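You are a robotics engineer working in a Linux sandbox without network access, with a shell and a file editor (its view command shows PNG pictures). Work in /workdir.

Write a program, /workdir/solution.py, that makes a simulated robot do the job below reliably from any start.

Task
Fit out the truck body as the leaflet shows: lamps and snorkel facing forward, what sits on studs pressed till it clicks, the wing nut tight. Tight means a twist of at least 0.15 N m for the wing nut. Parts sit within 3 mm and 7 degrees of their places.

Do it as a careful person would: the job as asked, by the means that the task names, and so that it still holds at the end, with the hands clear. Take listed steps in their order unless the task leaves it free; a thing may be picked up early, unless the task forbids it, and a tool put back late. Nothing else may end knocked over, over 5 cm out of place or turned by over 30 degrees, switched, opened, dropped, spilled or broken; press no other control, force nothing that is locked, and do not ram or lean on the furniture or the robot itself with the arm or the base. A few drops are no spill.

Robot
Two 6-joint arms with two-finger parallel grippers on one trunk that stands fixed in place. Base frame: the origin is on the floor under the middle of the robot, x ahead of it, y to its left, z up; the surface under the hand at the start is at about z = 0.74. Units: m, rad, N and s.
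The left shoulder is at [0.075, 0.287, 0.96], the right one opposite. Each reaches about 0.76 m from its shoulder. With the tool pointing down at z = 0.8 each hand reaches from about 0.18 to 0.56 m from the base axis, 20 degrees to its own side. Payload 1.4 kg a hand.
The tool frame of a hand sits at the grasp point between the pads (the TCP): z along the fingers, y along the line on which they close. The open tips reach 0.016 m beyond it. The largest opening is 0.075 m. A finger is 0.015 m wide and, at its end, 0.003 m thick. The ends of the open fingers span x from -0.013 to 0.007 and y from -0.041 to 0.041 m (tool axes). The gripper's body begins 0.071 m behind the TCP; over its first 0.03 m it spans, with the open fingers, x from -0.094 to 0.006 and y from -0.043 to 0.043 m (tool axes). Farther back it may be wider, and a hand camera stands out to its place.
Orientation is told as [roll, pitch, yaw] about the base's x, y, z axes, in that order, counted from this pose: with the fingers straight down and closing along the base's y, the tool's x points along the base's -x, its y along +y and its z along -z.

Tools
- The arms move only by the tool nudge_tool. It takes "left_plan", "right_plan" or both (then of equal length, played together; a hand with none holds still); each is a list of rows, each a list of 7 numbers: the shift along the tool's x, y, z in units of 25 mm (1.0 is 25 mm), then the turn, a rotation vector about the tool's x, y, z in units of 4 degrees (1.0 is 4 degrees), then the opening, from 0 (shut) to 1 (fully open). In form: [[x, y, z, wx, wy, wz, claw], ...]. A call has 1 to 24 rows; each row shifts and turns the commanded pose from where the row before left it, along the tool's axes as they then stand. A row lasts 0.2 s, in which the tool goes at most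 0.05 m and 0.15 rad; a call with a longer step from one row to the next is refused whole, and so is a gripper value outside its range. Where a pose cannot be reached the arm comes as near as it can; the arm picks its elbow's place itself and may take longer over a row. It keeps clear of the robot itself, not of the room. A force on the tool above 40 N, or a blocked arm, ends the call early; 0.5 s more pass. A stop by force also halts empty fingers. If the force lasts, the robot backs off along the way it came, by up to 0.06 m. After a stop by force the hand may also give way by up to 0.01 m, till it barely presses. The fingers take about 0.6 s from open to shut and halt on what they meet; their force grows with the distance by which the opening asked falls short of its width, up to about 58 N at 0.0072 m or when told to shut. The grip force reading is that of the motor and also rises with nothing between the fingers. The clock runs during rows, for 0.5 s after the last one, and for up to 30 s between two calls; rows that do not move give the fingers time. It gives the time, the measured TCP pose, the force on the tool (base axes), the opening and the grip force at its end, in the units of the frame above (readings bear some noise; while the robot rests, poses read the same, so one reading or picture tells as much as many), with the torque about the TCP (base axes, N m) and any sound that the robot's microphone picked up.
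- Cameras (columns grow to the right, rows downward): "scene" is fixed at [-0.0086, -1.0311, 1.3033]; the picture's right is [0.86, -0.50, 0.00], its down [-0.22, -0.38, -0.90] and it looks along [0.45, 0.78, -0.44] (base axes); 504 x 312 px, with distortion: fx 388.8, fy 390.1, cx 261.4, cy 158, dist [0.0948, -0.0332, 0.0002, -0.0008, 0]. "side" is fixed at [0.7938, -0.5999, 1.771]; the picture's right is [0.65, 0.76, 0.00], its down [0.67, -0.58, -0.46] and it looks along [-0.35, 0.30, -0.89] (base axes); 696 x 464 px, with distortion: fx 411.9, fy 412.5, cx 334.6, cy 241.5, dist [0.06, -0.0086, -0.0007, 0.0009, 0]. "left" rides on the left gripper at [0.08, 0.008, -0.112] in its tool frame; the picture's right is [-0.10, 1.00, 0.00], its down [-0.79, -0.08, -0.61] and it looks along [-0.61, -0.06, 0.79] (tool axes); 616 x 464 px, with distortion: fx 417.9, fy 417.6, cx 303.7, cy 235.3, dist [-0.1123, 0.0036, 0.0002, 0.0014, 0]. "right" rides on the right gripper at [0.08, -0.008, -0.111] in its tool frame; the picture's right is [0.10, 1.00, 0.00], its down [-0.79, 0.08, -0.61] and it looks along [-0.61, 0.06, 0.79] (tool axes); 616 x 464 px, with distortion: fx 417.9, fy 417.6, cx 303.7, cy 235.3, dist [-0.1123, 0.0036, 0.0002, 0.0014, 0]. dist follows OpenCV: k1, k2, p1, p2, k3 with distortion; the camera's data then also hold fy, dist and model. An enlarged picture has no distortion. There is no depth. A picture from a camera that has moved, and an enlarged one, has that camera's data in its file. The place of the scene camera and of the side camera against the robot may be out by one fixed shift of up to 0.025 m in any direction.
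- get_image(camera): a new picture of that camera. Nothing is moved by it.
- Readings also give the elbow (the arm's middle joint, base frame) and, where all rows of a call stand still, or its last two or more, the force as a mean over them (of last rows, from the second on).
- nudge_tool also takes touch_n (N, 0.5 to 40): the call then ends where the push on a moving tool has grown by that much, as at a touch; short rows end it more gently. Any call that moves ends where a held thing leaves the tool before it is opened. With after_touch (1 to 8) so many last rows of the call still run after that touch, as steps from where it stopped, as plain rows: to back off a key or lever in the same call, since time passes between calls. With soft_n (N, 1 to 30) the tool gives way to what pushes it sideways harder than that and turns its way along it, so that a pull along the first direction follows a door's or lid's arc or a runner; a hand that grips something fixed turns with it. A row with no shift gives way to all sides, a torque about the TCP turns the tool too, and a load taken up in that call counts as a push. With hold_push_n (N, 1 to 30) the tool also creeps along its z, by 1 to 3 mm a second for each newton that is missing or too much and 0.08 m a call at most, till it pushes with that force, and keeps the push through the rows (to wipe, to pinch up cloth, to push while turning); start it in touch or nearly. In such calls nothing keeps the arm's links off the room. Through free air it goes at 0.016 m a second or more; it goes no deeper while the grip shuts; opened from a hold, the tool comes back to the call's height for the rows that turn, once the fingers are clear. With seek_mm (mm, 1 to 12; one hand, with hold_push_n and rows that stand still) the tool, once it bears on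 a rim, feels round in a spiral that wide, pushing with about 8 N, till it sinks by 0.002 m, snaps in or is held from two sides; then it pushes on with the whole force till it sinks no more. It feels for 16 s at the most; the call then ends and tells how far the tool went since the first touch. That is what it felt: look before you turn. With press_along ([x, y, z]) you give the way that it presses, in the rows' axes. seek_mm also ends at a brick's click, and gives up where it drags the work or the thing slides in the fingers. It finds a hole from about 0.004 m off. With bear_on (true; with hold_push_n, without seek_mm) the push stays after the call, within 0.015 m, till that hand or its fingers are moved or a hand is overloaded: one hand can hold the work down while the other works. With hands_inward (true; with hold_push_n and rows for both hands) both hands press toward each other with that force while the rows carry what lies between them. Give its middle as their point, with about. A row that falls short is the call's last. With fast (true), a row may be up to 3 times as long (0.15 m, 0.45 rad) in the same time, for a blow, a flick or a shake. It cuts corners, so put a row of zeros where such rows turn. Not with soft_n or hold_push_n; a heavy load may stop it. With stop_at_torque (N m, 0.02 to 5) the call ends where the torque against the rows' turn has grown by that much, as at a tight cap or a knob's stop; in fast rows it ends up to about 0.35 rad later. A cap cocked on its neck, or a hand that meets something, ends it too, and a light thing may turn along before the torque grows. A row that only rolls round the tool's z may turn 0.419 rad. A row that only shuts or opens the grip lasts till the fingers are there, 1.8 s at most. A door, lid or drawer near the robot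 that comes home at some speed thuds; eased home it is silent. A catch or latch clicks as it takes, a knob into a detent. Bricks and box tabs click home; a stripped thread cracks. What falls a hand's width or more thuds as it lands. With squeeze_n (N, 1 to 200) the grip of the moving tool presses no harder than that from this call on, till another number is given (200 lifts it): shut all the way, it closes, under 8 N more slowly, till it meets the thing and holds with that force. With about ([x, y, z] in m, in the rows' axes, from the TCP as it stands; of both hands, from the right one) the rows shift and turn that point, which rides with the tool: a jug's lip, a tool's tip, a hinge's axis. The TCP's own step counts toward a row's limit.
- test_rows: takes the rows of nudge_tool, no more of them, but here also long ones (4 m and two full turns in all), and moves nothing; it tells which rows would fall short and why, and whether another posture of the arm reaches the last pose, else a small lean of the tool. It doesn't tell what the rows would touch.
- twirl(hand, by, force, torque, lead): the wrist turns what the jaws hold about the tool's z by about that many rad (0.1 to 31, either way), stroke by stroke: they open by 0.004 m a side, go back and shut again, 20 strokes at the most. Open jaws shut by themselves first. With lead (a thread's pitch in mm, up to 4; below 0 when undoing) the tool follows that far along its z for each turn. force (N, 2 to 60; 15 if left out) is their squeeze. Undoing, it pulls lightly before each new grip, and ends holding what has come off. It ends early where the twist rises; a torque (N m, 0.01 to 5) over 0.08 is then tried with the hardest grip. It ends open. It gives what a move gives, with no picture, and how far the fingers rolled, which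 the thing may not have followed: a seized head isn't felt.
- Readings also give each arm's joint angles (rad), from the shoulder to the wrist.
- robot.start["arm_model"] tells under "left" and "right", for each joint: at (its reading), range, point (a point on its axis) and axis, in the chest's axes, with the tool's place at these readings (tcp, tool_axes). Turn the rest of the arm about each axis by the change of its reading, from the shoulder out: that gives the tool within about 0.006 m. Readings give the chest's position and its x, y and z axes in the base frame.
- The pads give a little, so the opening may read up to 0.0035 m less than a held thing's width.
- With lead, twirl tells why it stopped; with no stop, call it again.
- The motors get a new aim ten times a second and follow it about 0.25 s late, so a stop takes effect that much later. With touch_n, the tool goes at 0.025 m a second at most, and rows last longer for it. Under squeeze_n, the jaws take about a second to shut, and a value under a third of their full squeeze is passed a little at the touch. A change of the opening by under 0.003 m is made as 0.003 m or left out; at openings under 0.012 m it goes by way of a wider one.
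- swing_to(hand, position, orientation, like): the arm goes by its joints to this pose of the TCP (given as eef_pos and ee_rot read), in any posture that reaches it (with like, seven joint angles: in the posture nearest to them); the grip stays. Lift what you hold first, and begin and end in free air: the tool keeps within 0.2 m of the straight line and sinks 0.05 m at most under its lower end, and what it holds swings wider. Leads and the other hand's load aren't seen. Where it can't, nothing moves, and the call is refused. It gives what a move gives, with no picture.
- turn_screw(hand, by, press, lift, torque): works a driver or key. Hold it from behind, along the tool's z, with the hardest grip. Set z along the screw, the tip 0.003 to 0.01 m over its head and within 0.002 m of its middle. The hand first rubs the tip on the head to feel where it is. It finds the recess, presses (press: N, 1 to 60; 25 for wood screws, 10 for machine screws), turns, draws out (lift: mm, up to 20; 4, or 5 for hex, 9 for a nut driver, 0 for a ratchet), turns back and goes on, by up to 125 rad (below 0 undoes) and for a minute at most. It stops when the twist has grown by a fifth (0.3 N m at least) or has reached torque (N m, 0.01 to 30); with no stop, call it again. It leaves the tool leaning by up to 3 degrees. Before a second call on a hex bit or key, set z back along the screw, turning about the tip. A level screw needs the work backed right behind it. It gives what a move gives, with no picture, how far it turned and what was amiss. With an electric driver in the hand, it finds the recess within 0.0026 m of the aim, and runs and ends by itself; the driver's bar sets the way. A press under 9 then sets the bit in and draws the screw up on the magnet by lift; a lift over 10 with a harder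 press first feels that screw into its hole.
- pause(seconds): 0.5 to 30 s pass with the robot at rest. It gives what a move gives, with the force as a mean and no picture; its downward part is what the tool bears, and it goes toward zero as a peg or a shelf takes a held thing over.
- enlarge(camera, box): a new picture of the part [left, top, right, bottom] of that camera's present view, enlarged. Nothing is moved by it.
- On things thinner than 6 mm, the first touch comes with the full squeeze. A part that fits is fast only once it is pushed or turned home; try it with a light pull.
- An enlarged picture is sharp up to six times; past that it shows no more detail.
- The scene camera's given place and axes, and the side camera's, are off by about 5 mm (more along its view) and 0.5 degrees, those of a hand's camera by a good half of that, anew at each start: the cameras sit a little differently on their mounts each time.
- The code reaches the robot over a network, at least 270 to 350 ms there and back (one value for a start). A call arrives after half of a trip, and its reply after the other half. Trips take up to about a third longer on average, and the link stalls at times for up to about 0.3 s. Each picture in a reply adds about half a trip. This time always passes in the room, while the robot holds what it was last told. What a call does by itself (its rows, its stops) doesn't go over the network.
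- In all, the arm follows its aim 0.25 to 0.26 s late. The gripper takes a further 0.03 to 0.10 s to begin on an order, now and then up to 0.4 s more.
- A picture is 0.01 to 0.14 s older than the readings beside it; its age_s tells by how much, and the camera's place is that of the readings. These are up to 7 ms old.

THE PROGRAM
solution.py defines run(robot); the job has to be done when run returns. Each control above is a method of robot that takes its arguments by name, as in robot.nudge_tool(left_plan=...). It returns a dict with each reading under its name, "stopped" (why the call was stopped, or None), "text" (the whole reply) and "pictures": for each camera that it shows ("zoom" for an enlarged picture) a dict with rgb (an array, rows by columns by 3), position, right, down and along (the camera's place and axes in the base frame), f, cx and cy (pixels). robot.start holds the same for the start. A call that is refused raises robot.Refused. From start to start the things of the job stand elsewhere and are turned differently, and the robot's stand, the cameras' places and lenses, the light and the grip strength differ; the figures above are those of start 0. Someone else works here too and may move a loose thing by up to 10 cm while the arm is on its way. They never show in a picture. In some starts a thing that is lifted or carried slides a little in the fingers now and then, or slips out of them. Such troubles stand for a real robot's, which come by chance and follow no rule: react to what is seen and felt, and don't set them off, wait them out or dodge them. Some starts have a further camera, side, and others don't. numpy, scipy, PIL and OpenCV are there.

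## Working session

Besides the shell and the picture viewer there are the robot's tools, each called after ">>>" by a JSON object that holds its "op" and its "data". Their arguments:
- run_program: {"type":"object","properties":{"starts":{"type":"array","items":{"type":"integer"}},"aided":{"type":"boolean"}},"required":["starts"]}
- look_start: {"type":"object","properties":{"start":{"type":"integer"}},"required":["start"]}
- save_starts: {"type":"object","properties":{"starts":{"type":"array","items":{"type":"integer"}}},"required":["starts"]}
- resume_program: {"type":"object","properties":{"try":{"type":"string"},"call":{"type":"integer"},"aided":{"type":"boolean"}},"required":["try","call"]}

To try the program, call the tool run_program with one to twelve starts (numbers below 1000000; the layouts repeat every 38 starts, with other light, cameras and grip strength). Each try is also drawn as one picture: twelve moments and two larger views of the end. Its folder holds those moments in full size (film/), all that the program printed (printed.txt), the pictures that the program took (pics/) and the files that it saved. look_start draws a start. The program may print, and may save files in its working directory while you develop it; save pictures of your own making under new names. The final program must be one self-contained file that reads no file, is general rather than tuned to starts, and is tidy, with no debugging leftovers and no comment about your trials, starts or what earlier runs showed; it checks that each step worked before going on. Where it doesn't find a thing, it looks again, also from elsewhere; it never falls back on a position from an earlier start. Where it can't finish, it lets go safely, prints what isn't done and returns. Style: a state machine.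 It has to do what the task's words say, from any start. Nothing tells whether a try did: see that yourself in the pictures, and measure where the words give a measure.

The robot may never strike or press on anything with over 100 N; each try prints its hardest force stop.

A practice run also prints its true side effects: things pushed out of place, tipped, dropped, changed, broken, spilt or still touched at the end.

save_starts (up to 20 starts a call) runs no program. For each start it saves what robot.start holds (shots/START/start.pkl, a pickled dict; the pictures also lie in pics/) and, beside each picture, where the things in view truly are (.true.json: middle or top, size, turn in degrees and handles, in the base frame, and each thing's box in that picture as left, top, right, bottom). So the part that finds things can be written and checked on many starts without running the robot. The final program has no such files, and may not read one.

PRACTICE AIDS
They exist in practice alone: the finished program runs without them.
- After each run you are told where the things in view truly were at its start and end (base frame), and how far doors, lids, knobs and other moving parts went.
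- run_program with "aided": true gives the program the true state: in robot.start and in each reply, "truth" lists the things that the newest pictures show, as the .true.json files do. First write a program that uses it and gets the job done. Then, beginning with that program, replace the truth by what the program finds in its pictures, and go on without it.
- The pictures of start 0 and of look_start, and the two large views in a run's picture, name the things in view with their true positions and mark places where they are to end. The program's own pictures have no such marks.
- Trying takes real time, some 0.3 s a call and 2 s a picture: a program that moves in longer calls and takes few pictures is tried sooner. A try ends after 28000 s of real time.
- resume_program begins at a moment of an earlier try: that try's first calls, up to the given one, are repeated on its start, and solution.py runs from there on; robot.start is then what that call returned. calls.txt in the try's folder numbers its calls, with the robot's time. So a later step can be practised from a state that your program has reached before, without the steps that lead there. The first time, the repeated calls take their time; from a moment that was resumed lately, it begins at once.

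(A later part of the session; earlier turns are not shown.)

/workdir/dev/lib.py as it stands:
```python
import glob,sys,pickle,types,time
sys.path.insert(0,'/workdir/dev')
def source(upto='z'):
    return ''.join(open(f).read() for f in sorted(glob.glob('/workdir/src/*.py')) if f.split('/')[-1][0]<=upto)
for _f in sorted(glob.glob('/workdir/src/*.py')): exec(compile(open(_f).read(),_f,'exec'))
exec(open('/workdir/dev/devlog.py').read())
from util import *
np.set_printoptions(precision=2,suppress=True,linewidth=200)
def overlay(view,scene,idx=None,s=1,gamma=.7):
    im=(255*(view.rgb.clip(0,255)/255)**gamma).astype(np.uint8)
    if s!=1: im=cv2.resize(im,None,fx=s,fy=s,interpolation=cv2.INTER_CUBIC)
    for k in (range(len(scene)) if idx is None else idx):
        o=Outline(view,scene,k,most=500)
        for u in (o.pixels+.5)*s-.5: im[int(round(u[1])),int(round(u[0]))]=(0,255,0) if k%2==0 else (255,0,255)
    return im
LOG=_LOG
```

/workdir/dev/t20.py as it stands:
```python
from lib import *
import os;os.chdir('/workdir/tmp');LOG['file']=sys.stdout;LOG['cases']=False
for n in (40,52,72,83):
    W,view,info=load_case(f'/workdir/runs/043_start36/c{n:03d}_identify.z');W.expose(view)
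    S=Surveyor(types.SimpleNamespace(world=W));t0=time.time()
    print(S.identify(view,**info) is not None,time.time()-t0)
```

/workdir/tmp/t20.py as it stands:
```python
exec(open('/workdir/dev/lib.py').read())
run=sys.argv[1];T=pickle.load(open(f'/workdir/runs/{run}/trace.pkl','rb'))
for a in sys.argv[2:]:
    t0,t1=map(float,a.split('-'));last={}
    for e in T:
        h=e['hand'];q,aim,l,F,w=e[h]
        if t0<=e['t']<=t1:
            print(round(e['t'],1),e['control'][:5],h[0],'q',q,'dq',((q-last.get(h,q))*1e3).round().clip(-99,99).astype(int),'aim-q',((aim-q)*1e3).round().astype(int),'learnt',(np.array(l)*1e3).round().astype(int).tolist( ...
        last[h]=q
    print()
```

```bash
cd /workdir; export OMP_NUM_THREADS=1; python tmp/t20.py 061_start108 693-706; cat src/i_plan.py
```

```text
693.1 nudge r q [ 0.2   0.81  0.87  1.47  1.44 -1.4 ] dq [ 0 -2  1  1  5  2] aim-q [ 0 -7 -8  4 -1  0] learnt [[3, 4, -8, 1, 0, 6], [-2, -6, -7, 9, 0, -3]] F [ 0.1 -1.1 -1.7]
696.3 nudge r q [ 0.2   0.82  0.87  1.47  1.44 -1.4 ] dq [ 0 16  0 -9  1  0] aim-q [  0  29  -1 -14   0  -2] learnt [[3, 4, -8, 1, 0, 5], [-2, -8, -7, 9, 0, -3]] F [-0.5 -0.1  2.1]
697.6 nudge r q [ 0.2   0.82  0.87  1.47  1.44 -1.4 ] dq [-1 -2 -1  5  0  1] aim-q [ 1  0 -6  0  0  0] learnt [[3, 4, -8, 1, 0, 5], [-2, -8, -7, 9, 0, -3]] F [-7.7 -1.3 -3.1]
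699.0 nudge r q [ 0.2   0.82  0.87  1.47  1.44 -1.41] dq [ 0  1 -3 -1  1 -1] aim-q [ 1 -1 -4  0  0  2] learnt [[3, 4, -8, 1, 0, 5], [-2, -8, -7, 9, 0, -3]] F [-1.99 -0.54 -1.46]
700.7 nudge r q [ 0.2   0.83  0.85  1.48  1.44 -1.41] dq [ -2   8 -22  12  -1   0] aim-q [ 2 -7 -1 -1  1  1] learnt [[3, 4, -8, 1, 0, 5], [-2, -8, -7, 9, 0, -3]] F [-1.1 -0.8 -0.4]
703.4 nudge r q [ 0.2   0.83  0.85  1.49  1.44 -1.41] dq [ 1  0  0  5 -1  0] aim-q [ 1 -7 -1 -6  2  1] learnt [[3, 4, -8, 1, 0, 5], [-2, -8, -7, 9, 0, -3]] F [ 1.05  0.27 -0.21]
704.7 swing r q [ 0.2   0.83  0.85  1.49  1.44 -1.4 ] dq [0 0 2 2 1 0] aim-q [ 0 -2 -9  3 -1  1] learnt [[3, 4, -8, 1, 0, 5], [-2, -8, -7, 9, 0, -3]] F [-3.3 -1.4  0.5]



# ---------------------------------------------------------------- choosing hands, grasps and ways round

BACK_OFF = 0.04
GAZE = np.array([-0.61, 0, 0.79])  # of a hand's camera, in the tool's axes
SIGHT = MM * np.linspace((60, 0, -81, 0), (12, 0, -8, 0), 9)  # and its line to what the fingers hold
ARMS_LENGTH = 0.57  # how far from its shoulder a hand works on the table with ease
REGRASP = 1.5  # what it costs to put a thing down and take it anew
BULKY = {'leaflet': 999, 'rack': 4, 'pallet': 1.5, 'tyre': 1.5, 'bull bar': 1.5}  # and to put some things aside
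AWKWARD = {'board': 2, 'snorkel': 0.5, 'cooler': 0.5, 'nut': 0.3}  # how much the hardest steps count in placing the truck
WINGS = Pinch((0, 0, 0), Y, 36, ())  # the fingers' way round the nut's wings
ROUND_THE_NUT = Grasps(Grasp(WINGS, pose(rot_y(tilt * DEG) @ DOWN, 5.5 * MM * Z) @ shift(-0.016 * Z), abs(tilt) / 12) for tilt in (0, 6, -6, 12, -12))


@dataclasses.dataclass
class Move:
    """A thing, as turned by one of its twins, is taken to a place: on its base, or on the table if there is none."""
    thing: Thing
    twin: np.ndarray
    arm: Arm
    grasp: Grasp
    place: np.ndarray
    base: Thing = None
    origin: np.ndarray = None  # where on the table it came from


def lean(tools):
    return np.arccos(np.clip(-tools[..., 2, 2], -1, 1))


def heading_of(place):
    return np.arctan2(place[1, 0], place[0, 0])


def slide(start, end, pitch):
    """Poses about so far apart that lead from one pose on the table to another."""
    step = np.r_[end[:3, 3] - start[:3, 3], vector_of(end[:3, :3] @ start[:3, :3].T)]
    count = 1 + int((norm(step[:3]) + 0.2 * norm(step[3:])) / pitch)
    return displaced(start, np.arange(1, count + 1)[:, None] / count * step)


def lies_on(thing, pallet):
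    return clearance(placed(shift(-0.008 * Z) @ thing.pose, thing.solid.balls), [(pallet.solid, pallet.pose)], 0) < 0.004 and thing.middle[2] > PALLET_Z


def on_post(nut, truck):
    beside, above, tilt = nut.misfit(truck.pose @ seats_of(JOB[-1])[0])
    return nut.parent is truck and beside < 5 * MM and above < 11 * MM and tilt < 15 * DEG


def cheapest(options, costs):
    """The option with the least sum of costs. Each option's costs are worked out one by one, and only as long as it may win."""
    pending = [costs(option) for option in options]
    totals = np.array([next(terms) for terms in pending], float)
    while (term := next(pending[totals.argmin()], None)) is not None:
        totals[totals.argmin()] += term
    return options[totals.argmin()]


def strain(arm, tools, rise, fine, force):
    """What it costs an arm to work at each of some tool poses: infinite where it cannot get there, back off and rise."""
    costs = np.full(len(tools), np.inf)
    rough, margins = backward(arm.hand, tools)
    near = np.flatnonzero(margins > -0.25)
    if len(near):
        at = displaced(tools[near], -arm.errors @ arm.effects(rough[near])[1])
        postures, margins = backward(arm.hand, np.stack([at, at @ shift(-0.025 * Z), shift(rise * Z) @ at], 1))
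        margins = (margins + (0, 0.03, 0.03)).min(1)
        good = (margins > 0.06) & (np.abs(postures - postures[:, :1]).max((1, 2)) < 0.6)
        costs[near] = np.where(good, np.clip(1.3 - margins / 0.2, 0, None), np.inf)
        shy = np.minimum(shyness(at[good]), shyness(at[good] @ shift(-BACK_OFF * Z)) + 0.002)
        costs[near[good]] += np.where(shy > 0, np.clip(1.5 - shy / 0.01, 0, None), np.inf)
        elbow = np.maximum(postures[:, 0, 2] - BEND, 0.1)  # a stretched arm is unsteady
        costs[near] += np.where(elbow > 0.4, (0.62 / elbow) ** 3, np.inf) if fine else (0.35 / elbow) ** 2
        if fine:  # and a wrist far from over the work gives way to a push
            points, axes, _ = chain(arm.hand, postures[:, 0])
            ways = np.cross(axes, at[:, None, :3, 3] - points)
            strongest = LONGEST_LEAD / norm((ways * ways[..., 2:] / STIFFNESS[:, None]).sum(1), axis=1)
            costs[near] += np.clip((np.abs(ways[:, 3:5, 2]).max(1) - 0.13) / 0.04, 0, None) + np.clip((force - strongest) / 4, 0, 2.5)
            costs[near] += np.clip((0.6 + at[:, 2, :3] @ GAZE) / 0.25, 0, 1.2)  # a camera that looks level shows little of the truck
    return costs + (lean(tools) / ((38 if fine else 70) * DEG)) ** 2


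def tightness(spaces, places, obstacles):
    """What it costs to squeeze the hand in between other things."""
    room = clearance(placed(places, spaces), obstacles, TABLE_Z + 0.2 * MM, 0.003)
    return np.where(room > 0.6 * MM, 1 - room / 0.003, np.inf)


class Planner:
    def __init__(self, world):
        self.world, self.arms, self.random = world, list(world.arms.values()), np.random.default_rng(0)
        self.shunned = []   # arms and tool poses at which something went wrong
        self.reserved = []  # solids and poses where nothing may be put down
        self.refused = []   # and those at which that went wrong
        self.stubborn = collections.Counter()  # how often each thing could not be put aside

    def costs(self, grasps, places, obstacles, entry=None, force=0):
        """For each arm, pose and grasp, what it costs to take or leave a thing; with an entry, on studs that high, pushing with a force."""
        tools = (places[:, None] @ grasps.tools).reshape(-1, 4, 4)
        lowest = np.array([(grasps.sweeps @ np.float32([*place[2, :3], -1])).min(1) + place[2, 3] for place in places]).ravel()
        costs, which = np.full((len(self.arms), len(tools)), np.inf), np.flatnonzero((lean(tools) < 75 * DEG) & (lowest > TABLE_Z))
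        for row, arm in zip(costs, self.arms):
            row[which] = strain(arm, tools[which], 0.015 + (entry or 0) * MM, entry is not None, force)
        which = np.flatnonzero(np.isfinite(costs).any(0))
        if len(which):
            costs[:, which] += tightness(grasps.sweeps[which % len(grasps)], places[which // len(grasps)], obstacles)
            costs[:, which] += (entry is None) * (clearance(placed(tools[which], SIGHT), obstacles, 0, 0.005) < 0.004)
        for row, arm in zip(costs, self.arms):
            which = np.flatnonzero(np.isfinite(row))
            if len(which):
                row[which[clearance(link_balls(arm.hand, backward(arm.hand, tools[which])[0]), obstacles[:-1]) < 0.012]] = np.inf
        for arm, tool in self.shunned:
            costs[self.arms.index(arm)] += 1.5 * np.exp(-(((tools - tool) / (0.6, 0.6, 0.6, 0.03)) ** 2).sum((1, 2)))
        lopsided = np.array([grasp.pinch.lopsided and entry is not None for grasp in grasps])
        return costs.reshape(len(self.arms), len(places), len(grasps)) + 3 * REGRASP * lopsided

    def efforts(self, *task):
        """For each arm and grasp, the least of these costs, and at which pose that is."""
        costs = self.costs(*task)
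        return costs.min(1), costs.argmin(1)

    def strokes(self, seat, obstacles):
        """The cost of the easiest stroke that turns the nut on, its arm, the tool's pose at its start, and its angle."""
        places, lengths = seat @ spins(24)[::-1], np.arange(7, 13)
        costs = self.costs(ROUND_THE_NUT, places, obstacles, 0) + ROUND_THE_NUT.costs
        costs = np.array([np.max([np.roll(costs, -k, 1) for k in range(length + 1)], 0) + (12 - length) / 4 for length in lengths])
        length, arm, start, grasp = np.unravel_index(costs.argmin(), costs.shape)
        return costs.min(), self.arms[arm], places[start] @ ROUND_THE_NUT.tools[grasp], lengths[length] * 15 * DEG

    def rough_grasps(self, thing, obstacles):
        """Ways to get hold of a thing from any side, and more of them close to the easiest."""
        hand, up, found = hand_balls(0.02), thing.pose[2, :3], []
        tools = thing.kind.approaches(up)
        for _ in range(4):
            tools = tools[((thing.pose @ tools)[:, 2] @ (hand * (1, 1, 1, 0) + (0, 0, 0, 1)).T - hand[:, 3]).min(1) > max(thing.bottom - 11 * MM, TABLE_Z)]
            tools = tools[np.max([backward(side, thing.pose @ tools)[1] for side in HANDS], 0) > -0.05]
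            tools = tools[shyness(thing.pose @ tools) > -0.012]
            grasps = thing.kind.rough_grasps(tools, up) if len(tools) else []
            if grasps:
                found += zip(self.efforts(grasps, thing.pose[None], obstacles)[0].min(0) + grasps.costs, grasps)
            seeds = [grasp.tool for cost, grasp in sorted(found, key=lambda pair: pair[0])[:25] if np.isfinite(cost)] or tools
            if not len(seeds):
                break
            tools = displaced(self.random.choice(seeds, 1500), self.random.normal(0, np.outer(np.linspace(0.3, 2, 1500), np.repeat((1.5 * MM, 4 * DEG), 3))))
        return Grasps(grasp for cost, grasp in found if np.isfinite(cost))

    def scattered(self, solid, lies, farthest=ARMS_LENGTH, both=False):
        """Poses of a solid all over the table, so far from a shoulder at most, or from both."""
        axes, low, high = self.world.table()
        spots = carry(axes, np.c_[self.random.uniform(low, high, (12000, 2)), np.zeros(12000)])
        reach = np.sort(from_shoulders(spots))
        spots = spots[(reach[:, 0] > 0.17) & (reach[:, int(both)] < farthest)]
        return resting(solid, turns(2, self.random.uniform(0, 2 * np.pi, len(spots))) @ np.array(lies)[self.random.integers(len(lies), size=len(spots))], spots)

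    def around(self, solid, places):
        """Poses of a solid on the table that are close to some others."""
        places = np.array(places)[self.random.integers(len(places), size=400)]
        spots = places[:, :3, :3] @ solid.middle + places[:, :3, 3] + self.random.normal(0, 0.035, (len(places), 3))
        return resting(solid, turns(2, self.random.normal(0, 0.3, len(places))) @ places[:, :3, :3], spots)

    def free(self, kind, places, obstacles, count):
        """So many of some poses at which a kind of thing lies free on the table, each with what it costs if narrow, near the edge or unsteady."""
        found = []
        for some in np.array_split(places, 1 + len(places) // 400):
            balls = placed(some, kind.solid.balls[:60])
            room, brink = clearance(balls, obstacles + self.reserved + self.refused, 0, 0.035), self.world.inland(balls[..., :3]).min(1) + 0.3 * kind.solid.radius
            good = (brink > 0.025) & (room > 0.014)
            found += zip(some[good], (1 - room / 0.035 + (4 - brink / 0.016).clip(0) + 8 * bool(kind.rolls) * (some[:, 2, 2] < 0.5))[good])
            if len(found) >= count:
                break
        return found[:count]

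    def route(self, things, final, direct=True):
        """The first move of the easiest way for one of some like things to a goal that costs each arm and grasp so much.

        The move has no place if it goes straight there."""
        kind, holding = things[0].kind, things[0].kind.grasps.costs
        takings, twins = map(np.array, zip(*[self.efforts(kind.grasps, thing.pose @ kind.twins, self.world.obstacles(thing), None if thing.parent is None else kind.entry)
                                             for thing in things]))
        leavings, places, further = [final], [None], np.zeros(1)
        totals = (takings + holding + final)[None] + (0 if direct else np.inf)
        obstacles, lies = self.world.obstacles(*things[:len(things) == 1]), kind.leavings
        for turn in range(10):
            if totals.min() < (REGRASP + final.min() + 1 if turn % 3 or turn < 6 else np.inf) or not np.isfinite(final.min() + (turn > 1 and takings.min())):
                break
            best = [places[k] for k in np.argsort(totals.min((1, 2, 3))[1:])[:5] + 1 if np.isfinite(totals[k].min())]
            lies = lies + [settled(kind, thing.pose)[:3, :3] for thing in things] * (turn == 5)
            tries = self.around(kind.solid, best) if best and turn % 3 else self.scattered(kind.solid, lies, ARMS_LENGTH + 0.012 * turn, direct and turn % 2)
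            for place, narrow in self.free(kind, tries, obstacles, 30 if best and turn else 60):
                leavings.append(self.efforts(kind.grasps, place[None], obstacles + self.reserved[-1:])[0] + narrow / 4)
                places.append(place)
            stack = np.array(leavings)
            hops = [((leaving + holding)[np.isfinite(leaving)] + stack[:, np.isfinite(leaving)]).min(1, initial=np.inf) for leaving in leavings]
            further = dijkstra(np.array(hops) + REGRASP, indices=0)
            totals = takings + holding + (stack + further[:, None, None])[:, None]
            totals[0] += 0 if direct else np.inf
        where, which, arm, grasp = np.unravel_index(totals.argmin(), totals.shape)
        log('PLAN', things[0].name, 'direct', totals[0].min(), 'best', totals.min(), 'further', further[where], 'take', takings.min(), 'final', final.min(), len(places))  # dev
        if np.isfinite(totals.min()):
            return Move(things[which], kind.twins[twins[which, arm, grasp]], self.arms[arm], kind.grasps[grasp], places[where])
        stuck = [thing for thing, taking in zip(things, takings) if not np.isfinite(taking + np.array(leavings)[1:]).any()]
        if not stuck or not np.isfinite(final.min()):
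            raise Trouble(f'no way to move the {things[0].name} was found')
        return self.rescue(stuck[self.random.integers(len(stuck))], holding + (np.array(leavings) + further[:, None, None]).min(0).clip(None, 12))

    def rescue(self, thing, onward):
        """A move that takes a thing, by any hold, to just over where it can be taken properly, by a grasp that costs little from there on."""
        obstacles = self.world.obstacles(thing)
        grasps = Grasps(self.rough_grasps(thing, obstacles) + thing.kind.grasps)
        taking = self.efforts(grasps, thing.pose[None], obstacles)[0] + grasps.costs
        if not np.isfinite(taking.min()):
            raise Trouble(f'no hold on the {thing.name} was found', thing)
        best = taking.min(0).argsort()[:24]
        grasps, least, move = Grasps([grasps[k] for k in best]), np.inf, None
        tries = self.scattered(thing.solid, [settled(thing.kind, thing.pose)[:3, :3]], ARMS_LENGTH + 0.03)
        rise = shift(0.012 * Z)  # the fingertips may meet the table before the thing does
        for count, (place, narrow) in enumerate(self.free(thing.kind, tries, obstacles, 600)):
            costs = taking[:, best] + self.efforts(grasps, rise @ place[None], obstacles + [(solid, rise @ at) for solid, at in obstacles])[0] + narrow
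            if costs.min() < least:
                costs += (self.efforts(thing.kind.grasps, place @ thing.kind.twins, obstacles + self.reserved[-1:])[0] + onward).min() - onward.min()
            if costs.min() < least:
                least, (arm, grasp) = costs.min(), np.unravel_index(costs.argmin(), costs.shape)
                move = Move(thing, np.eye(4), self.arms[arm], grasps[grasp], place)
            if move and count > 150:
                break
        log('PLAN rescue', thing.name, taking.min(), least)  # dev
        if not move:
            raise Trouble(f'no free place for the {thing.name} was found', thing)
        return move

    def bring(self, things, goals, base=None):
        """The next move that takes one of some like things to one of some poses on a base, or on the table."""
        kind, riders = things[0].kind, [thing for thing in things if thing.parent is not None or base is None]
        final, goal = self.efforts(kind.grasps, goals if base is None else base.pose @ goals, self.world.obstacles(*riders), base and kind.entry, kind.push)
        move = self.route(riders or things, final)
        if move.place is None:
            move.place, move.base = goals[goal[self.arms.index(move.arm), kind.grasps.index(move.grasp)]], base
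        return move

    def homeward(self, thing):
        """The next move that takes a thing back to about where it stood."""
        steps = np.array(list(itertools.product((0, -0.02, 0.02), (0, -0.02, 0.02), [0], [0], [0], (0, -0.33, 0.33))))
        places = displaced(thing.home, steps[np.abs(steps).sum(1).argsort()])
        room = clearance(placed(places, thing.solid.balls), self.world.obstacles(thing), 0, 0.01)
        return self.bring([thing], (places[room > room.max() - 0.003][:, None] @ thing.kind.twins).reshape(-1, 4, 4))

    def aside(self, thing, berth):
        """A move that takes a thing off the reserved part of the table, to where it is handy later on."""
        steps = [step for step in JOB if step.name == thing.name]
        ends = berth @ seats_on_truck(steps[0]) if steps else thing.home[None]
        around = [(KINDS['truck'].solid, berth)] * len(steps[:1]) + [STAND]
        return self.route([thing], self.efforts(thing.kind.grasps, ends, around, thing.kind.entry)[0].clip(None, 3), False)

    # -------- the truck's place

    def lane(self, truck, berth):
        """The space that the truck crosses on its way to a pose."""
        return [(KINDS['berth'].solid, place) for place in slide(truck.pose, berth, 0.03)]

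    def in_lane(self, truck, berth):
        """The loose things that the truck would come close to: what lies on another first, then the biggest."""
        lane, loose = self.lane(truck, berth), [thing for thing in self.world.things if thing.parent is None and thing is not truck]
        found = [thing for thing in loose if clearance(placed(thing.pose, thing.solid.balls), lane, 0) < (0.002 if thing.name == 'leaflet' else 0.012)]
        above = [thing for thing in loose if any(one.name == 'pallet' and lies_on(thing, one) for one in found)]
        return above + sorted([thing for thing in found if thing not in above], key=lambda thing: -thing.solid.radius)

    def load(self, truck, place):
        """The truck and what is on it, were it at another pose."""
        return [(thing.solid, place @ inv(truck.pose) @ thing.pose) for thing in self.world.things if thing.rides_on(truck)]

    def eases(self, truck):
        """For each loose part, a function that tells what it costs to take it beside some solids in the truck's stead."""
        def ease(thing, rough, solids):
            obstacles = solids + self.world.obstacles(thing, truck)
            least = self.efforts(thing.kind.grasps, thing.pose @ thing.kind.twins, obstacles)[0].min()
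            if np.isfinite(least) or not rough():
                return least
            return REGRASP + (self.efforts(rough(), thing.pose[None], obstacles)[0] + rough().costs).min()
        return {thing: functools.partial(ease, thing, functools.cache(functools.partial(self.rough_grasps, thing, self.world.obstacles(thing, truck))))
                for thing in self.world.things if thing.parent is None and any(step.name == thing.name for step in JOB)}

    def reach(self, step, place, urgency):
        """What a step costs with the truck at a pose; more for an arm to which the parts must be passed."""
        kind, obstacles = KINDS[step.name], built(place, JOB[:JOB.index(step)]) + [STAND]
        if step.name == 'nut':
            return self.strokes(place @ seats_of(step)[0], obstacles)[0]
        loose = np.reshape([thing.middle for thing in self.world.named(step.name) if thing.parent is None], (-1, 3))
        passing = REGRASP * urgency ** 2 * (from_shoulders(loose) > ARMS_LENGTH).any(0)
        return (self.efforts(kind.grasps, place @ seats_on_truck(step), obstacles, kind.entry, kind.push)[0].min(1) + passing).min()

    def berth(self, truck, steps, urgency):
        """A pose for the truck, and the things to be moved first since they are in its way or would be hemmed in there.

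        The pose frees parts that cannot be taken now, or else suits the next of some steps and the hardest ones."""
        def costs(place):
            yield -REGRASP if place is here else 3 * gap(here, place)[0] + \
                sum(BULKY.get(thing.name, 0.5) + 3 * self.stubborn[thing] ** 2 for thing in self.in_lane(truck, place))
            yield from (weight * min(self.reach(step, place, urgency if step is steps[0] else 1), 8) for step, weight in weights.items() if weight)
            yield from (weight * min(eases[thing](self.load(truck, place)), 60) for thing, weight in wedged.items() if weight)
        here, heading, eases = truck.pose, heading_of(truck.pose), self.eases(truck)
        weights = {step: AWKWARD.get(step.name, 0) for step in steps}
        weights[steps[0]] = urgency * max(weights[steps[0]], 1)
        now = {thing: ease(self.load(truck, here)) for thing, ease in eases.items()}
        wedged = {thing: (urgency - 1) * (thing.name == steps[0].name) if np.isfinite(now[thing]) else 1 for thing in eases}
        turned = rot_z(np.sign(heading) * np.clip(abs(heading), 85 * DEG, 95 * DEG))
        berth = cheapest([here] + [pose(turned, (x, y, TABLE_Z)) for x in np.arange(0.38, 0.49, 0.02) for y in np.arange(-0.24, 0.25, 0.04)], costs)
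        berth = berth if apart(here, berth, 0.02, 6 * DEG) else here
        blockers = [] if berth is here else self.in_lane(truck, berth)
        hemmed = [thing for thing, ease in eases.items() if thing not in blockers and self.stubborn[thing] < 2 and
                  ease(self.load(truck, berth) if thing.name == 'rack' else built(berth, JOB)) > now[thing] + 2 * REGRASP]
        return berth, blockers + hemmed

    def tow(self, truck, berth):
        """A move that slides the truck to a pose, or as far toward it as one hold allows."""
        grasps, places = truck.kind.grasps, np.array(slide(truck.pose, berth, 0.03))
        costs = [self.efforts(grasps, place[None], self.load(truck, place) + [STAND])[0] for place in places]
        costs = np.maximum.accumulate(np.maximum(costs, self.efforts(grasps, truck.pose[None], self.world.obstacles())[0]))
        hand = hand_balls(0.02)
        room = clearance(placed(truck.pose @ grasps.tools, hand[hand[:, 2] < -0.012]), self.load(truck, truck.pose), 0, 0.012)
        levers = np.cross(grasps.tools[:, :3, 3], unit((inv(truck.pose) @ berth)[:3, 3]))[:, 2]
        costs += grasps.costs + (lean(grasps.tools) / (30 * DEG)) ** 4 + (0.012 - room) / 0.004 + (levers / 0.15) ** 4
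        costs[:-1] += 3 + np.arange(len(places) - 1)[::-1, None, None] / 10
        log('PLAN tow', costs.min((1, 2)))  # dev
        if not np.isfinite(costs.min()):
            raise Trouble('no hold on the truck was found')
        far, arm, grasp = np.unravel_index(costs.argmin(), costs.shape)
        return Move(truck, np.eye(4), self.arms[arm], grasps[grasp], places[far])

    def way_out(self, move):
        """A place on the table for what a hand holds, as it now lies in the fingers."""
        thing, grasps = move.thing, Grasps([Grasp(move.grasp.pinch, inv(move.thing.local))])
        obstacles = self.world.obstacles(thing)
        free = self.free(thing.kind, self.scattered(thing.solid, thing.kind.leavings), obstacles, 200)
        costs = np.array([narrow + self.efforts(grasps, place[None], obstacles)[0][self.arms.index(move.arm), 0] for place, narrow in free])
        if np.isfinite(costs.min(initial=np.inf)):
            return free[costs.argmin()][0]
        if move.origin is None:
            raise Trouble(f'no free place for the {thing.name} was found')
        return move.origin

    def poke(self, thing):
        """The arm, and its tool's pose on a thing, with which to press it home."""
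        pokes = thing.kind.pokes
        costs = self.efforts(pokes, thing.pose[None], self.world.obstacles(), 0, thing.kind.push + 4)[0] + lean(pokes.tools) / (25 * DEG)
        if not np.isfinite(costs.min()):
            raise Trouble(f'the {thing.name} cannot be pressed')
        arm, which = np.unravel_index(costs.argmin(), costs.shape)
        return self.arms[arm], pokes.tools[which]
```

```bash
cd /workdir; sed -n 817,875p runs/061_start107/log.txt | grep -v -E 'grid|-> v' | cut -c1-220; python tmp/t20.py 061_start107 946-960 | cut -c1-250
```

```text
 946.3 LEFT rack True False [0.58 0.80 2.15 -0.25 -0.20 0.11] TRUE [-2.6, -1.9, -0.8] c [0.384, 0.124, 0.907] yaw -92.0 tilt 0 z [0.891, 0.923]
 946.3 POKE rack left lean 0.31
 955.2    see left truck  0.34 944.44 3.61 [0.42 -0.88 0.96 -0.01 0.06 -0.14]
 955.2    see left leaflet  0.89 133.82 10.69 [-0.37 1.32 1.38 -0.20 -0.02 0.02]
 955.2    see left rack  0.18 670.46 7.14 [-0.24 -0.37 -0.81 -0.49 0.22 -0.36]
 955.2    see left board  0.86 212.32 0.37 [0.01 -0.68 0.31 -0.09 0.07 -0.07]
 955.2    see left board  0.20 178.44 19.28 [1.08 -2.20 0.78 0.17 -0.75 0.68]
 955.2    see left cooler  0.82 52.66 1.05 [-0.99 1.72 -1.51 -0.13 -0.17 -0.23]
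 955.2    see left fuel can  0.79 117.84 1.56 [4.00 -0.29 3.27 0.51 -0.55 0.06]
 955.2    see left case  0.86 241.30 1.01 [-1.08 3.27 -2.30 -0.14 0.04 -0.10]
 955.2    see left extinguisher  0.75 77.33 1.51 [4.33 -6.54 -5.19 -0.56 -0.61 0.21]
 955.2    see left nut  0.71 113.63 1.06 [0.18 0.03 0.31 1.01 0.37 0.09]
 958.6   !! nudge_tool stopped in row 6 (left hand): the held thing left the tool; the commanded pose is now the measured one ['stopped in row 6 (left hand): the held thing left the tool; the commanded pose is now the me
 958.6 TROUBLE check the left arm was stopped
 963.7 == keep 453 0  wall 773 cpu 148 span [-0.15 -0.69 0.45 0.60]
 963.7 BERTH [0.39 0.12] [0.39 0.12] []
 963.7 PLAN rack direct 0.62 best 0.62 further 0.00 take 0.13 final 0.12 1
 963.7 TAKE rack left (0, 76.8, 29.3) [0 1 0] lean 7.70 q [-0.27 0.60 1.29 1.23 1.70 -1.77]
 972.7    see left truck  0.62 930.48 0.33 [-0.14 0.14 -0.36 0.04 0.05 0.05]
 972.7    see left rack  0.20 332.31 7.60 [-0.81 -0.82 -0.27 0.14 0.04 0.13]
 972.7    see left board  0.07 292.08 0.25 [0.51 -0.39 0.68 0.01 0.11 0.03]
 972.7    see left cooler  0.67 25.30 0.41 [-1.59 1.39 -1.86 -0.05 -0.11 -0.14]
 972.7    see left case  0.19 61.30 0.87 [0.52 -0.92 0.70 -0.23 -0.51 0.35]
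 972.7    see left nut  0.69 74.26 0.38 [-1.55 -0.04 -1.45 0.28 0.18 -0.27]
 972.7    see left truck  0.61 1033.46 2.91 [0.64 0.30 0.89 0.04 0.02 0.03]
 972.7    see left rack  0.20 501.40 6.32 [-0.80 -0.71 0.03 -0.26 0.17 -0.35]
 972.7    see left truck  0.62 1018.33 4.08 [0.71 0.21 0.96 0.07 -0.05 0.02]
 972.7    see left rack wide 0.21 499.25 0.89 [-1.20 -0.48 0.10 0.47 0.92 -0.16]
 972.7 TROUBLE fetch the rack is not where it was
 972.7 scan left [-0.53 0.39 1.40 1.39 1.56 -1.40] 49.83 157.43 ['rack']
 980.6    see left truck  0.67 1941.18 2.61 [-0.23 0.08 -0.36 0.16 0.13 -0.06]
 980.6    see left leaflet  0.89 129.06 10.61 [-0.12 0.97 0.87 -0.11 -0.06 0.17]
 980.6    see left board  0.84 175.77 0.38 [-0.01 0.58 -0.71 -0.13 0.17 -0.01]
 980.6    see left tyre  0.70 476.15 1.05 [0.29 -0.11 0.37 0.18 0.07 0.32]
 980.6    see left water can  0.70 108.85 0.80 [0.23 -0.67 0.73 0.14 -0.09 -0.63]
 980.6    see left fuel can  0.67 78.82 0.87 [1.38 0.13 1.12 0.21 -0.31 0.43]
 980.6    see left extinguisher  0.80 146.34 0.45 [0.59 -1.20 -0.81 -0.17 0.11 0.08]
 980.6    see left nut  0.77 116.53 2.61 [-0.78 -0.34 -1.46 0.33 0.44 -0.07]
 980.6    case 36
 980.6   identify left ('rack', 'tyre', 'snorkel') [0.28 0.33 0.75] rack q 0.31 l 0.57 shown 0.37 room -26.83 [0.33 0.34 0.76]
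 980.6    case 37
 980.6   identify left ('rack', 'tyre', 'snorkel') [0.37 0.05 0.85] rack q 0.63 l 1.63 shown 0.15 room -33.88 [0.38 0.11 0.85]
 980.6    case 38
 980.6   identify left ('rack', 'tyre', 'snorkel') [0.37 0.31 0.82] rack q 0.44 l 1.25 shown 0.57 room -2.38 [0.34 0.28 0.82]
 980.6 scan left [-0.27 0.22 1.59 1.10 1.56 -0.07] 33.05 115.07 ['rack']
946.3 nudge l q [-0.26  0.76  0.99  1.52  1.71 -1.76] dq [  2   1 -41  42   1   2] aim-q [  1   3 -14   5   0   1] learnt [[2, -3, 3, 1, 1, 2], [-2, -6, -4, 2, 0, -2]] F [-5.   1.2 -1.9]
949.0 nudge l q [-0.26  0.77  0.99  1.52  1.71 -1.76] dq [ 0  0 -2  2  0  0] aim-q [  2   3 -12   4   0   1] learnt [[2, -3, 3, 1, 1, 2], [-2, -6, -4, 2, 0, -2]] F [-5.41  1.43 -0.69]
950.2 swing l q [-0.26  0.76  0.99  1.52  1.71 -1.76] dq [0 0 0 0 0 0] aim-q [ 1 -4 -1  2  0  0] learnt [[2, -3, 3, 1, 1, 2], [-2, -6, -4, 2, 0, -2]] F [-0.9  0.6  0.2]
955.2 nudge l q [-0.36  0.44  1.42  1.31  1.57 -1.07] dq [-97 -99  99 -99 -99  99] aim-q [  0   0 -10   0   5   1] learnt [[2, -3, 3, 1, 1, 2], [-2, -6, -4, 2, 0, -2]] F [-3.   1.6 -1.3]
958.6 nudge l q [-0.36  0.46  1.47  1.24  1.57 -1.07] dq [ -3  19  49 -76   6  -1] aim-q [  3  -2  16 -19  -1   1] learnt [[2, -2, 0, 1, 1, 2], [-2, -6, -4, 2, 2, -2]] F [0. 0. 2.]
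959.8 nudge l q [-0.36  0.46  1.46  1.24  1.57 -1.07] dq [ 0 -1 -1  1 -2  0] aim-q [ 0 -3 -1  1  3  0] learnt [[2, -2, 0, 1, 1, 2], [-2, -6, -4, 2, 2, -2]] F [-1.3  0.6  0.4]
```

```bash
cd /workdir; cat src/h_survey.py
```

```text
# ---------------------------------------------------------------- finding things

# paints by which things are noticed: the kinds that show each, how high it lies (mm), and its least and most area (mm2)
SIGNS = {
    'orange': (('board',), 19, 700, 4500), 'green': (('case',), 20, 500, 4500), 'blue': (('water can',), 25, 160, 2600),
    'teal': (('cooler',), 15, 80, 2600), 'yellow': (('lamp',), 14, 55, 420), 'brass': (('nut',), 7, 40, 750),
    'red': (('fuel can', 'winch', 'extinguisher'), 20, 40, 2600), 'white': (('tyre', 'cooler'), 33, 550, 2600),
    'black': (('rack', 'tyre', 'snorkel'), 12, 320, 30000), 'steel': (('bull bar',), 20, 800, 16000),
    'wood': (('pallet',), 8, 2000, 7000),
}
FAINT = ('board', 'bull bar', 'extinguisher', 'rack')  # their edges never match a picture very well
WORKSPACE = np.array([(0.14, -0.85), (0.86, 0.75)])
NEEDED = collections.Counter([name for name, _, _ in JOB] + ['truck', 'pallet'])
# sights to be had: a point, and the direction from which it is to be seen, the longer the more freely
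CELLS = np.array([(x, y, TABLE_Z + 0.01, *2 * Z) for x in np.arange(0.18, 0.8, 0.05) for y in np.arange(-0.75, 0.6, 0.05)])
PALLET_Z = TABLE_Z + 12 * MM
ALOFT = TABLE_Z + 20 * MM  # what lies higher than this has fallen onto the truck, and may lean on anything there
FINGERS_BAND = 0.27  # how far down a hand camera's rays may point before the hand crowds its picture


def coverage(view, scene, index):
    """How much the pixels that a shape of a scene would cover speak for it: their mean, and their area."""
    shape, place = scene[index]
    corners = view.pixels(carry(place, shape.corners))
    low, high = corners.min(0).clip(0, view.size - 1), corners.max(0).clip(0, view.size - 1)
    pixels = low + (high - low) * (np.indices((36, 36)).reshape(2, -1).T + 0.5) / 36
    _, which, _, paint, _ = cast(scene, view.rays(pixels))
    own = which == index
    if not own.any():
        return 0.0, 0.0
    tones = tone(view.colours(pixels[own]))
    odds = (likeness(tones, paint[own]) + 0.03) / np.maximum(likeness(tones, 0), 0.1)
    return np.log(odds).mean(), own.mean() * (high - low).prod() * (carry(place, shape.middle)[2] / view.focus[0]) ** 2


def rate(view, scene, index, spread):
    """Fits a shape of a scene to a view: how much speaks for it in all, the match, and how much its paints do."""
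    match = Match(view, scene, index, spread, search(view, scene, index, spread)[0])
    likely, area = coverage(view, [*scene[:index], (scene[index][0], match.place), *scene[index + 1:]], index)
    return likely * area + 0.01 * (match.quality - 0.35) * match.length, match, likely


def closeness(points, spots, reach):
    return np.exp(-0.5 * (cdist(points[:, :2], np.reshape(spots, (-1, 3))[:, :2]) / reach) ** 2).sum(1)


def glints(view):
    """Where sharp streaks without colour lie, as polished tubes make them, filled in."""
    streaks = cv2.GaussianBlur(sum(view.sharpness), (0, 0), 2) > 1.0
    return cv2.dilate(streaks.astype(np.uint8), np.ones((7, 7), np.uint8)) > 0


class Surveyor:
    """Takes pictures and brings the world up to date with them."""

    def __init__(self, driver):
        self.driver, self.world, self.random = driver, driver.world, driver.random
        self.hints, self.hinted = [], []  # kinds and places that are worth another look, and those that have had one
        self.overdue = collections.Counter()  # how many searches in a row have missed each kind

    def read(self, view, things, strict=None, least=GLIMPSE):
        """Looks for known things in a view, the biggest first, and tells which are there. One of them may have to match better."""
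        eye = inv(view.camera.pose @ view.offset)
        sizes = {}
        for thing in things:
            middle = carry(eye, thing.middle)
            size = thing.solid.radius / max(middle[2], 0.02)
            if middle[2] > -thing.solid.radius and view.holds(view.pixels(middle), -1.5 * size * view.focus[0]):
                sizes[thing] = size
        return {thing: self.world.see(view, thing, least if thing is strict else GLIMPSE) for thing in sorted(sizes, key=sizes.get, reverse=True)}

    def look(self, camera, things, around=None, radius=0.0, *strict):
        view = self.driver.picture(camera, around, radius)
        if view is None:
            return {}
        if camera.parent is not None and around is None:
            self.world.see_fingers(view)
        if camera.parent is not None and (around is None or radius > 0.06):
            self.world.see_grid(view)
        seen = self.read(view, things, *strict)
        snap(self.world, view, things)  # dev
        return seen

    def has_shifted(self, truck, suspect):
        """Has the fixed cameras confirm the truck's pose. If they do not, or if it is suspect anyway, they find it anew."""
        def shown():
            views = [self.driver.picture(camera, truck.middle, truck.solid.radius) for camera in self.world.cameras.values() if camera.parent is None]
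            [snap(self.world, view, [truck]) for view in views]  # dev
            return any([view and self.world.see(view, truck, 0.35) for view in views])
        if not suspect and shown():
            return False
        self.world.doubt(truck, lying_spread(truck.solid, truck.pose, 20, 5, 0.01))
        if not shown():
            raise Astray(truck)
        return True

    def check_facing(self, camera, thing):
        """Weighs what a camera shows of which way round a thing is that looks much the same from behind."""
        view, index = self.driver.picture(camera, thing.middle, 1.5 * thing.solid.radius), self.world.things.index(thing)
        if view is not None:
            scene, spread = self.world.scene(camera.pose @ view.offset), self.world.spread_between(camera, thing) + spread_of(1, 3)
            ahead, about = (rate(view, [*scene[:index], (thing.solid, scene[index][1] @ turn), *scene[index + 1:]], index, spread)[0] for turn in spins(2))
            thing.faith += (ahead - about) / max(ahead, about, 500 * MM ** 2)
            log('   faces', thing.name, ahead * 1e3, about * 1e3, thing.faith, truly(thing))  # dev
        if thing.faith < -0.04:
            thing.faith = -thing.faith
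            self.world.relabel(thing, spins(2)[1])
            raise Trouble(f'the {thing.name} faces the other way')

    def expected(self, view):
        """Where in a view no missing thing can show, and round about where the table and what else it may lie on show each paint."""
        def spread_out(hits):
            mask = cv2.resize(hits.reshape(coarse.shape[:2]).astype(np.uint8), tuple(view.size), interpolation=cv2.INTER_NEAREST)
            return cv2.dilate(mask, np.ones((9, 9), np.uint8)) > 0
        scene = self.world.scene(view.camera.pose @ view.offset)
        if view.expected[0] != len(scene):
            coarse = np.stack(np.meshgrid(np.arange(1.5, view.size[0], 4), np.arange(1.5, view.size[1], 4)), -1)
            rays = view.rays(coarse.reshape(-1, 2))
            _, which, _, paint, _ = cast(scene, rays)
            bearers = ('pallet', 'truck', 'rack') if self.world.lost else ('pallet',)
            bare = np.isin(which, [-1] + [k for k, thing in enumerate(self.world.things) if thing.name in bearers])
            bare &= (rays[:, 1] < FINGERS_BAND) | (view.camera.parent is None)
            view.expected = len(scene), spread_out(~bare), {one: spread_out(bare & (paint == one)) for one in {0, *paint[bare]}}
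        return view.expected[1:]

    def spots(self, view, paint, height, least, most):
        """Places where a paint shows and nothing known accounts for it, each with the height of what is under it."""
        eye, (taken, paints) = view.camera.pose @ view.offset, self.expected(view)
        rival = np.max([view.like(other) * near for other, near in paints.items()], 0)
        mask = cv2.morphologyEx((view.like(PAINT_INDEX[paint]) > np.maximum(rival, 0.25)).astype(np.uint8), cv2.MORPH_OPEN, np.ones((3, 3), np.uint8))
        if paint == 'steel':
            mask = np.where(np.sum(list(paints.values()), 0) == paints[0], glints(view), mask * ~paints[0])
        _, _, sizes, centres = cv2.connectedComponentsWithStats(cv2.morphologyEx(mask * ~taken, cv2.MORPH_CLOSE, np.ones((5, 5), np.uint8)))
        rays, floors = view.rays(centres[1:]), np.full(len(centres) - 1, TABLE_Z)
        falls = np.maximum(-rays @ eye[2, :3], 0.02)
        depth = cast(self.world.scene(eye), rays)[0]
        over = np.flatnonzero(np.isfinite(depth))
        floors[over] = self.world.tops(carry(eye, rays[over] * (depth - height * MM / falls)[over, None]))
        distances = (eye[2, 3] - floors - height * MM) / falls
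        points, areas = carry(eye, rays * distances[:, None]), sizes[1:, 4] * rays[:, 2] ** 3 * (distances / view.focus[0] / MM) ** 2
        good = (areas > least) & (areas < most) & (points[:, :2] > WORKSPACE[0]).all(1) & (points[:, :2] < WORKSPACE[1]).all(1)
        return [(points[k], floors[k]) for k in np.argsort(-areas) if good[k]]

    def attitudes(self, name):
        """The ways in which a kind of thing may lie, and by how many degrees it may lean from them: more ways the longer it has been lost."""
        kind = KINDS[name]
        if name == 'truck' or not any(thing.name == name for thing in self.world.lost):
            return kind.rests, kind.wobble
        if self.overdue[name] < 2:
            return kind.lies, kind.wobble
        return [rot_of(axis * side * 30 * DEG) @ lie for lie in kind.lies for axis in (X, Y) for side in SIDES] + kind.lies, 10

    def identify(self, view, names, spot, height=TABLE_Z):
        """The likeliest of some kinds near a spot, with its pose; None if the likeness is too poor to be sure."""
        eye = view.camera.pose @ view.offset
        keep_case('identify', self.world, view, names=names, spot=spot, height=height)  # dev
        scene, trials, best = self.world.scene(eye) + [None], [], None
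        blur, uneven = self.world.spread_between(None, view.camera), (height > ALOFT) * spread_of(3, 5)
        for name in names:
            kind, (rests, wobble) = KINDS[name], self.attitudes(name)
            step = (15 if kind.solid.radius > 0.04 else 22.5) * DEG
            for rest, yaw in [(rest, yaw) for rest in rests for yaw in np.arange(0, 2 * np.pi / (kind.folds if abs(rest[2, 2]) > 0.9 else 1) - 1e-6, step)]:
                middle = carry(resting(kind.solid, rest, spot, height), kind.solid.middle)
                along_ray = spot + (spot - eye[:3, 3]) * (middle[2] - spot[2]) / (spot[2] - eye[2, 3])
                place = resting(kind.solid, rot_z(yaw) @ rest, along_ray, height)
                scene[-1] = (kind.solid, inv(eye) @ place)
                spread = lying_spread(kind.solid, place, 3 + (0.3 if name == 'bull bar' else 0.17) * kind.solid.radius / MM, 8, wobble)
                guess, score = search(view, scene, len(scene) - 1, spread + uneven, effort=0.4)
                trials.append((score, name, guess))
        trials.sort(key=lambda trial: -trial[0])
        for name in names:
            kind = KINDS[name]
            for _, _, guess in [trial for trial in trials if trial[1] == name][:6]:
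                scene[-1] = (kind.solid, guess)
                change = adjoint(inv(view.offset @ guess))
                spread = lying_spread(kind.solid, eye @ guess, 4, 6, self.attitudes(name)[1]) + change @ blur @ change.T
                worth, match, likely = rate(view, scene, len(scene) - 1, spread + uneven)
                if match.length > 1.5 * kind.solid.radius and (best is None or worth > best[0]):
                    best = worth, name, eye @ match.place, match.quality, likely
        if best is None:
            return None
        _, name, place, quality, likely = best
        solid = KINDS[name].solid
        points = carry(inv(eye) @ place, solid.balls[:, :3])
        shown = (view.holds(view.pixels(points)) & (cast(scene[:-1], unit(points))[0] > norm(points, axis=1))).mean()
        room = clearance(placed(place, solid.balls), [(thing.solid, thing.pose) for thing in self.world.things] + [STAND], 0)
        log('  identify', view.camera.name, names, spot, name, 'q', quality, 'l', likely, 'shown', shown, 'room', room / MM, carry(place, solid.middle))  # dev
        _LOG['identify'] = name, place, quality, likely, shown, room  # dev
        if name == 'truck':
            return (name, place) if likely > 0 and quality > 0.42 and shown > 0.3 else None
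        if likely > (name == 'rack') and room > (-0.009 if height > ALOFT else -0.003) and quality > 0.58:
            middle = carry(place, solid.middle)
            trusted = name in FAINT or any(name == hint and norm(middle - there) < 0.012 for hint, there in self.hinted)
            least = max(0.58 + 0.05 * (room < 0.008) + 0.4 * max(0.75 - shown, 0), 0 if trusted else 0.66)
            if shown > {'rack': 0.7, 'snorkel': 0.9}.get(name, 0.5) and quality > least:
                return name, place
            self.hints.append((name, middle))

    def enter(self, view, name, place, height=TABLE_Z):
        """Adds a thing that a view shows to the world."""
        thing = self.world.admit(name, place)
        thing.faith = 0
        if self.overdue.pop(name, 0) > 1 and gap(place, settled(thing.kind, place, height))[1] > 6 * DEG or height > ALOFT:
            self.world.put(thing, None, place, spread_of(5, 5))
        else:
            self.world.lay(thing, view.camera, height, 10 if name in ('truck', 'leaflet') else 3)
        if name != 'leaflet':
            self.world.see(view, thing, 0.3)
        return thing

    def find_truck(self, view):
        for spot, _ in self.spots(view, 'tan', 85, 12000, 200000)[:2]:
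            found = self.identify(view, ('truck',), spot)
            if found:
                return self.enter(view, *found)

    def find_leaflet(self, view):
        """The leaflet stands behind the truck; it is known by its dense print on white."""
        light = view.tones[..., 0]
        busy = cv2.blur(np.abs(light - cv2.blur(light, (3, 3))), (7, 7)) > 0.012
        paper = cv2.dilate(((light > PAINT_TONES[0, 0] + 0.1) & (np.abs(view.tones[..., 1:]).max(-1) < 0.05)).astype(np.uint8), np.ones((7, 7)))
        printed = (busy * paper).astype(np.float32)
        across, up = np.mgrid[-1.2:1.21:0.1, -0.14:1.15:0.08].reshape(2, -1)
        points, inside = MM * np.c_[149 * up, 212 * across, 260 * up], (np.abs(across) < 1.01) & (up > 0) & (up < 1)
        eye, random = view.camera.pose @ view.offset, np.random.default_rng(0)
        open_to_view = 1 - self.expected(view)[0].astype(np.float32)
        trials, scale = np.c_[self.world.named('truck')[0].middle[None, :2] + (0.22, 0), 0], np.array([0.08, 0.12, 0.12])
        for _ in range(7):
            trials = (trials[:, None] + scale * random.normal(size=(len(trials), 1500 // len(trials), 3))).reshape(-1, 3)
            places = poses(turns(2, trials[:, 2]), np.c_[trials[:, :2], np.full(len(trials), TABLE_Z)])
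            pixels = view.pixels(placed(inv(eye) @ places, np.c_[points, 0 * up])[..., :3]).astype(np.float32)
            votes = cv2.remap((printed - 0.45) * open_to_view, pixels, None, cv2.INTER_NEAREST)
            scores = votes @ np.where(inside, 1, -0.6) / inside.sum() - 0.1 * trials[:, 2] ** 2
            trials, scale = trials[np.argsort(-scores)[:15]], 0.6 * scale
        log('  leaflet', trials[0], scores.max())  # dev
        if scores.max() > 0.15:
            self.enter(view, 'leaflet', places[scores.argmax()])

    def missing(self):
        return [name for name, count in NEEDED.items() if len(self.world.named(name)) < count]

    def discover(self, view):
        """Looks closely at each spot in a view that may be a missing thing."""
        if 'truck' in self.missing() and not self.find_truck(view):
            return
        fallen = [thing.name for thing in self.world.lost if thing.name in ('lamp', 'winch')]
        for paint, (names, *limits) in [*SIGNS.items(), ('black', (fallen, 10, 150, 1200))]:
            tried = []
            while set(names) & set(self.missing()) and len(tried) < 5:
                spots = [(spot, height) for spot, height in self.spots(view, paint, *limits) if all(norm(spot - old) > 0.012 for old in tried)]
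                if not spots:
                    break
                spot, height = spots[0]
                tried.append(spot)
                wanted = [name for name in names if name in self.missing()]
                close = self.driver.picture(view.camera, spot, 0.015 + 1.3 * max(KINDS[name].solid.radius for name in wanted))
                if height < ALOFT:
                    on_pallet = paint == 'orange' and all(norm(pallet.middle - spot) < 0.045 for pallet in self.world.named('pallet'))
                    height = PALLET_Z if on_pallet else height
                found = self.identify(close, names, spot, height)
                if found and found[0] in wanted:
                    self.enter(close, *found, height)
                snap(self.world, close)  # dev
        boards = self.world.named('board')
        if 'pallet' in self.missing() and len(boards) == 2:
            self.enter(view, 'pallet', pose(boards[0].pose[:3, :3], np.r_[(boards[0].middle + boards[1].middle)[:2] / 2, TABLE_Z]))

    def sights(self, arm, postures, cells):
        """For each posture, how well the hand's camera would show each of some cells, 0 to 1."""
        camera, points = self.world.cameras[arm.hand], cells[:, :3]
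        eyes = arm.tool(postures) @ camera.local
        local = (points - eyes[:, None, :3, 3]) @ eyes[:, :3, :3]
        pixels, distance = camera.pixels(local), norm(local, axis=-1)
        shown = (local[..., 2] > 0.05) & ((pixels > 45) & (pixels < camera.size - 45)).all(-1) & (unit(local)[..., 1] < FINGERS_BAND - 0.05)
        hand = [(PALM, inv(camera.local))] + [(shape, inv(camera.local) @ shift(side * Y * (arm.width / 2 - 0.004))) for shape, side in zip(FINGERS, SIDES)]
        shown[shown] = (cast(hand, unit(local[shown]))[1] < 0) & (cast(hand, unit(local[shown]) + 0.07 * Y)[1] < 0)
        rows, columns = np.nonzero(shown)
        rising = unit(eyes[rows, :3, 3] - points[columns])
        ray = points[columns, None] + rising[:, None] * np.arange(0.012, 0.25, 0.025)[:, None]
        big = [(thing.solid, thing.pose) for thing in self.world.things if thing.name in ('truck', 'leaflet')] + self.world.obstacles()[-1:]
        shown[rows, columns] = (clearance(np.concatenate([ray, 0 * ray[..., :1]], -1), big, 0, 0.005) > 0.004) & ((rising * cells[columns, 3:]).sum(1) > 1)
        return shown * np.clip(0.45 / distance, 0, 1)

    def vantage(self, arm, cells, weights):
        """A posture high over the table from which the hand's camera shows the most of some cells, and how well it does."""
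        swivel, out, height, lean, roll = self.random.uniform((-1.3, 0.12, 0.96, -0.6, -2), (1.3, 0.55, 1.12, 0.5, 2), (400, 5)).T
        spots = SHOULDERS[arm.hand] * (1, 1, 0) + np.c_[out * np.cos(swivel), out * np.sin(swivel), height]
        postures, margins = arm.posture(poses(turns(2, swivel) @ turns(1, lean) @ DOWN @ turns(2, roll), spots))
        postures = postures[(margins > 0.08) & (np.abs(spots[:, 1]) < 0.7) & (spots[:, 1] * SHOULDERS[arm.hand][1] > -0.02)]
        postures = postures[self.driver.room(arm, postures, hand_balls(OPEN), self.world.obstacles(arm), False) > 0.039]
        sights = self.sights(arm, postures, cells)
        best = (sights @ weights / (3 + norm(postures - arm.q, axis=1))).argmax()
        return postures[best], sights[best]

    def scan(self, cells, weights, most):
        """Takes the hands' cameras round to show some cells till nothing is missing."""
        for _ in range(most):
            weights = weights + 4 * closeness(cells, [spot for name, spot in self.hints if name in self.missing()], 0.04).clip(None, 1)
            self.hinted, self.hints = self.hinted + self.hints, []
            if not self.missing() or weights.max() < 0.1:
                return
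            options = [(arm, *self.vantage(arm, cells, weights)) for arm in self.world.arms.values() if arm.held is None]
            arm, posture, sight = max(options, key=lambda option: option[2] @ weights)
            log('scan', arm.hand, posture, sight @ weights, weights.sum(), self.missing())  # dev
            weights = weights * (1 - 0.85 * sight)
            try:
                self.driver.travel(arm, posture)
            except Trouble as trouble:
                log('  trouble', trouble)  # dev
                continue
            self.take_in(self.driver.picture(self.world.cameras[arm.hand]))
            if 'truck' in self.missing() or not self.world.named('leaflet'):
                self.overview()

    def take_in(self, view):
        self.world.see_fingers(view)
        self.world.see_grid(view)
        self.read(view, self.world.things)
        self.discover(view)
        snap(self.world, view)  # dev

    def overview(self):
        """Looks for the truck and the leaflet with the fixed cameras."""
        for camera in self.world.cameras.values():
            if camera.parent is None:
                view = self.driver.picture(camera)
                if self.world.named('truck'):
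                    self.world.see(view, self.world.named('truck')[0])
                if (self.world.named('truck') or self.find_truck(view)) and not self.world.named('leaflet'):
                    self.find_leaflet(view)
                snap(self.world, view)  # dev

    def search(self):
        """Looks for what is missing, first of all round the places where things were lost."""
        if 'truck' in self.missing():
            self.overview()
        spots = [thing.middle for thing in self.world.lost if thing.parent is None]
        cells = np.vstack([CELLS] + [np.r_[spot, 1.2 * unit(Z + side)] for spot in spots for side in (X, -X, Y, -Y)])
        cells[:, 2] = self.world.tops(cells[:, :3]) + 0.01
        self.scan(cells, 0.15 + closeness(cells, spots, 0.08) * np.where(np.arange(len(cells)) < len(CELLS), 3, 14), 12)
        self.overdue.update(self.missing())

    def survey(self):
        self.overview()
        for hand in HANDS:
            self.take_in(self.driver.picture(self.world.cameras[hand]))
        self.scan(CELLS, np.exp(-0.5 * (((CELLS[:, :2] - (0.3, -0.1)) / (0.27, 0.5)) ** 2).sum(1)), 24)
```

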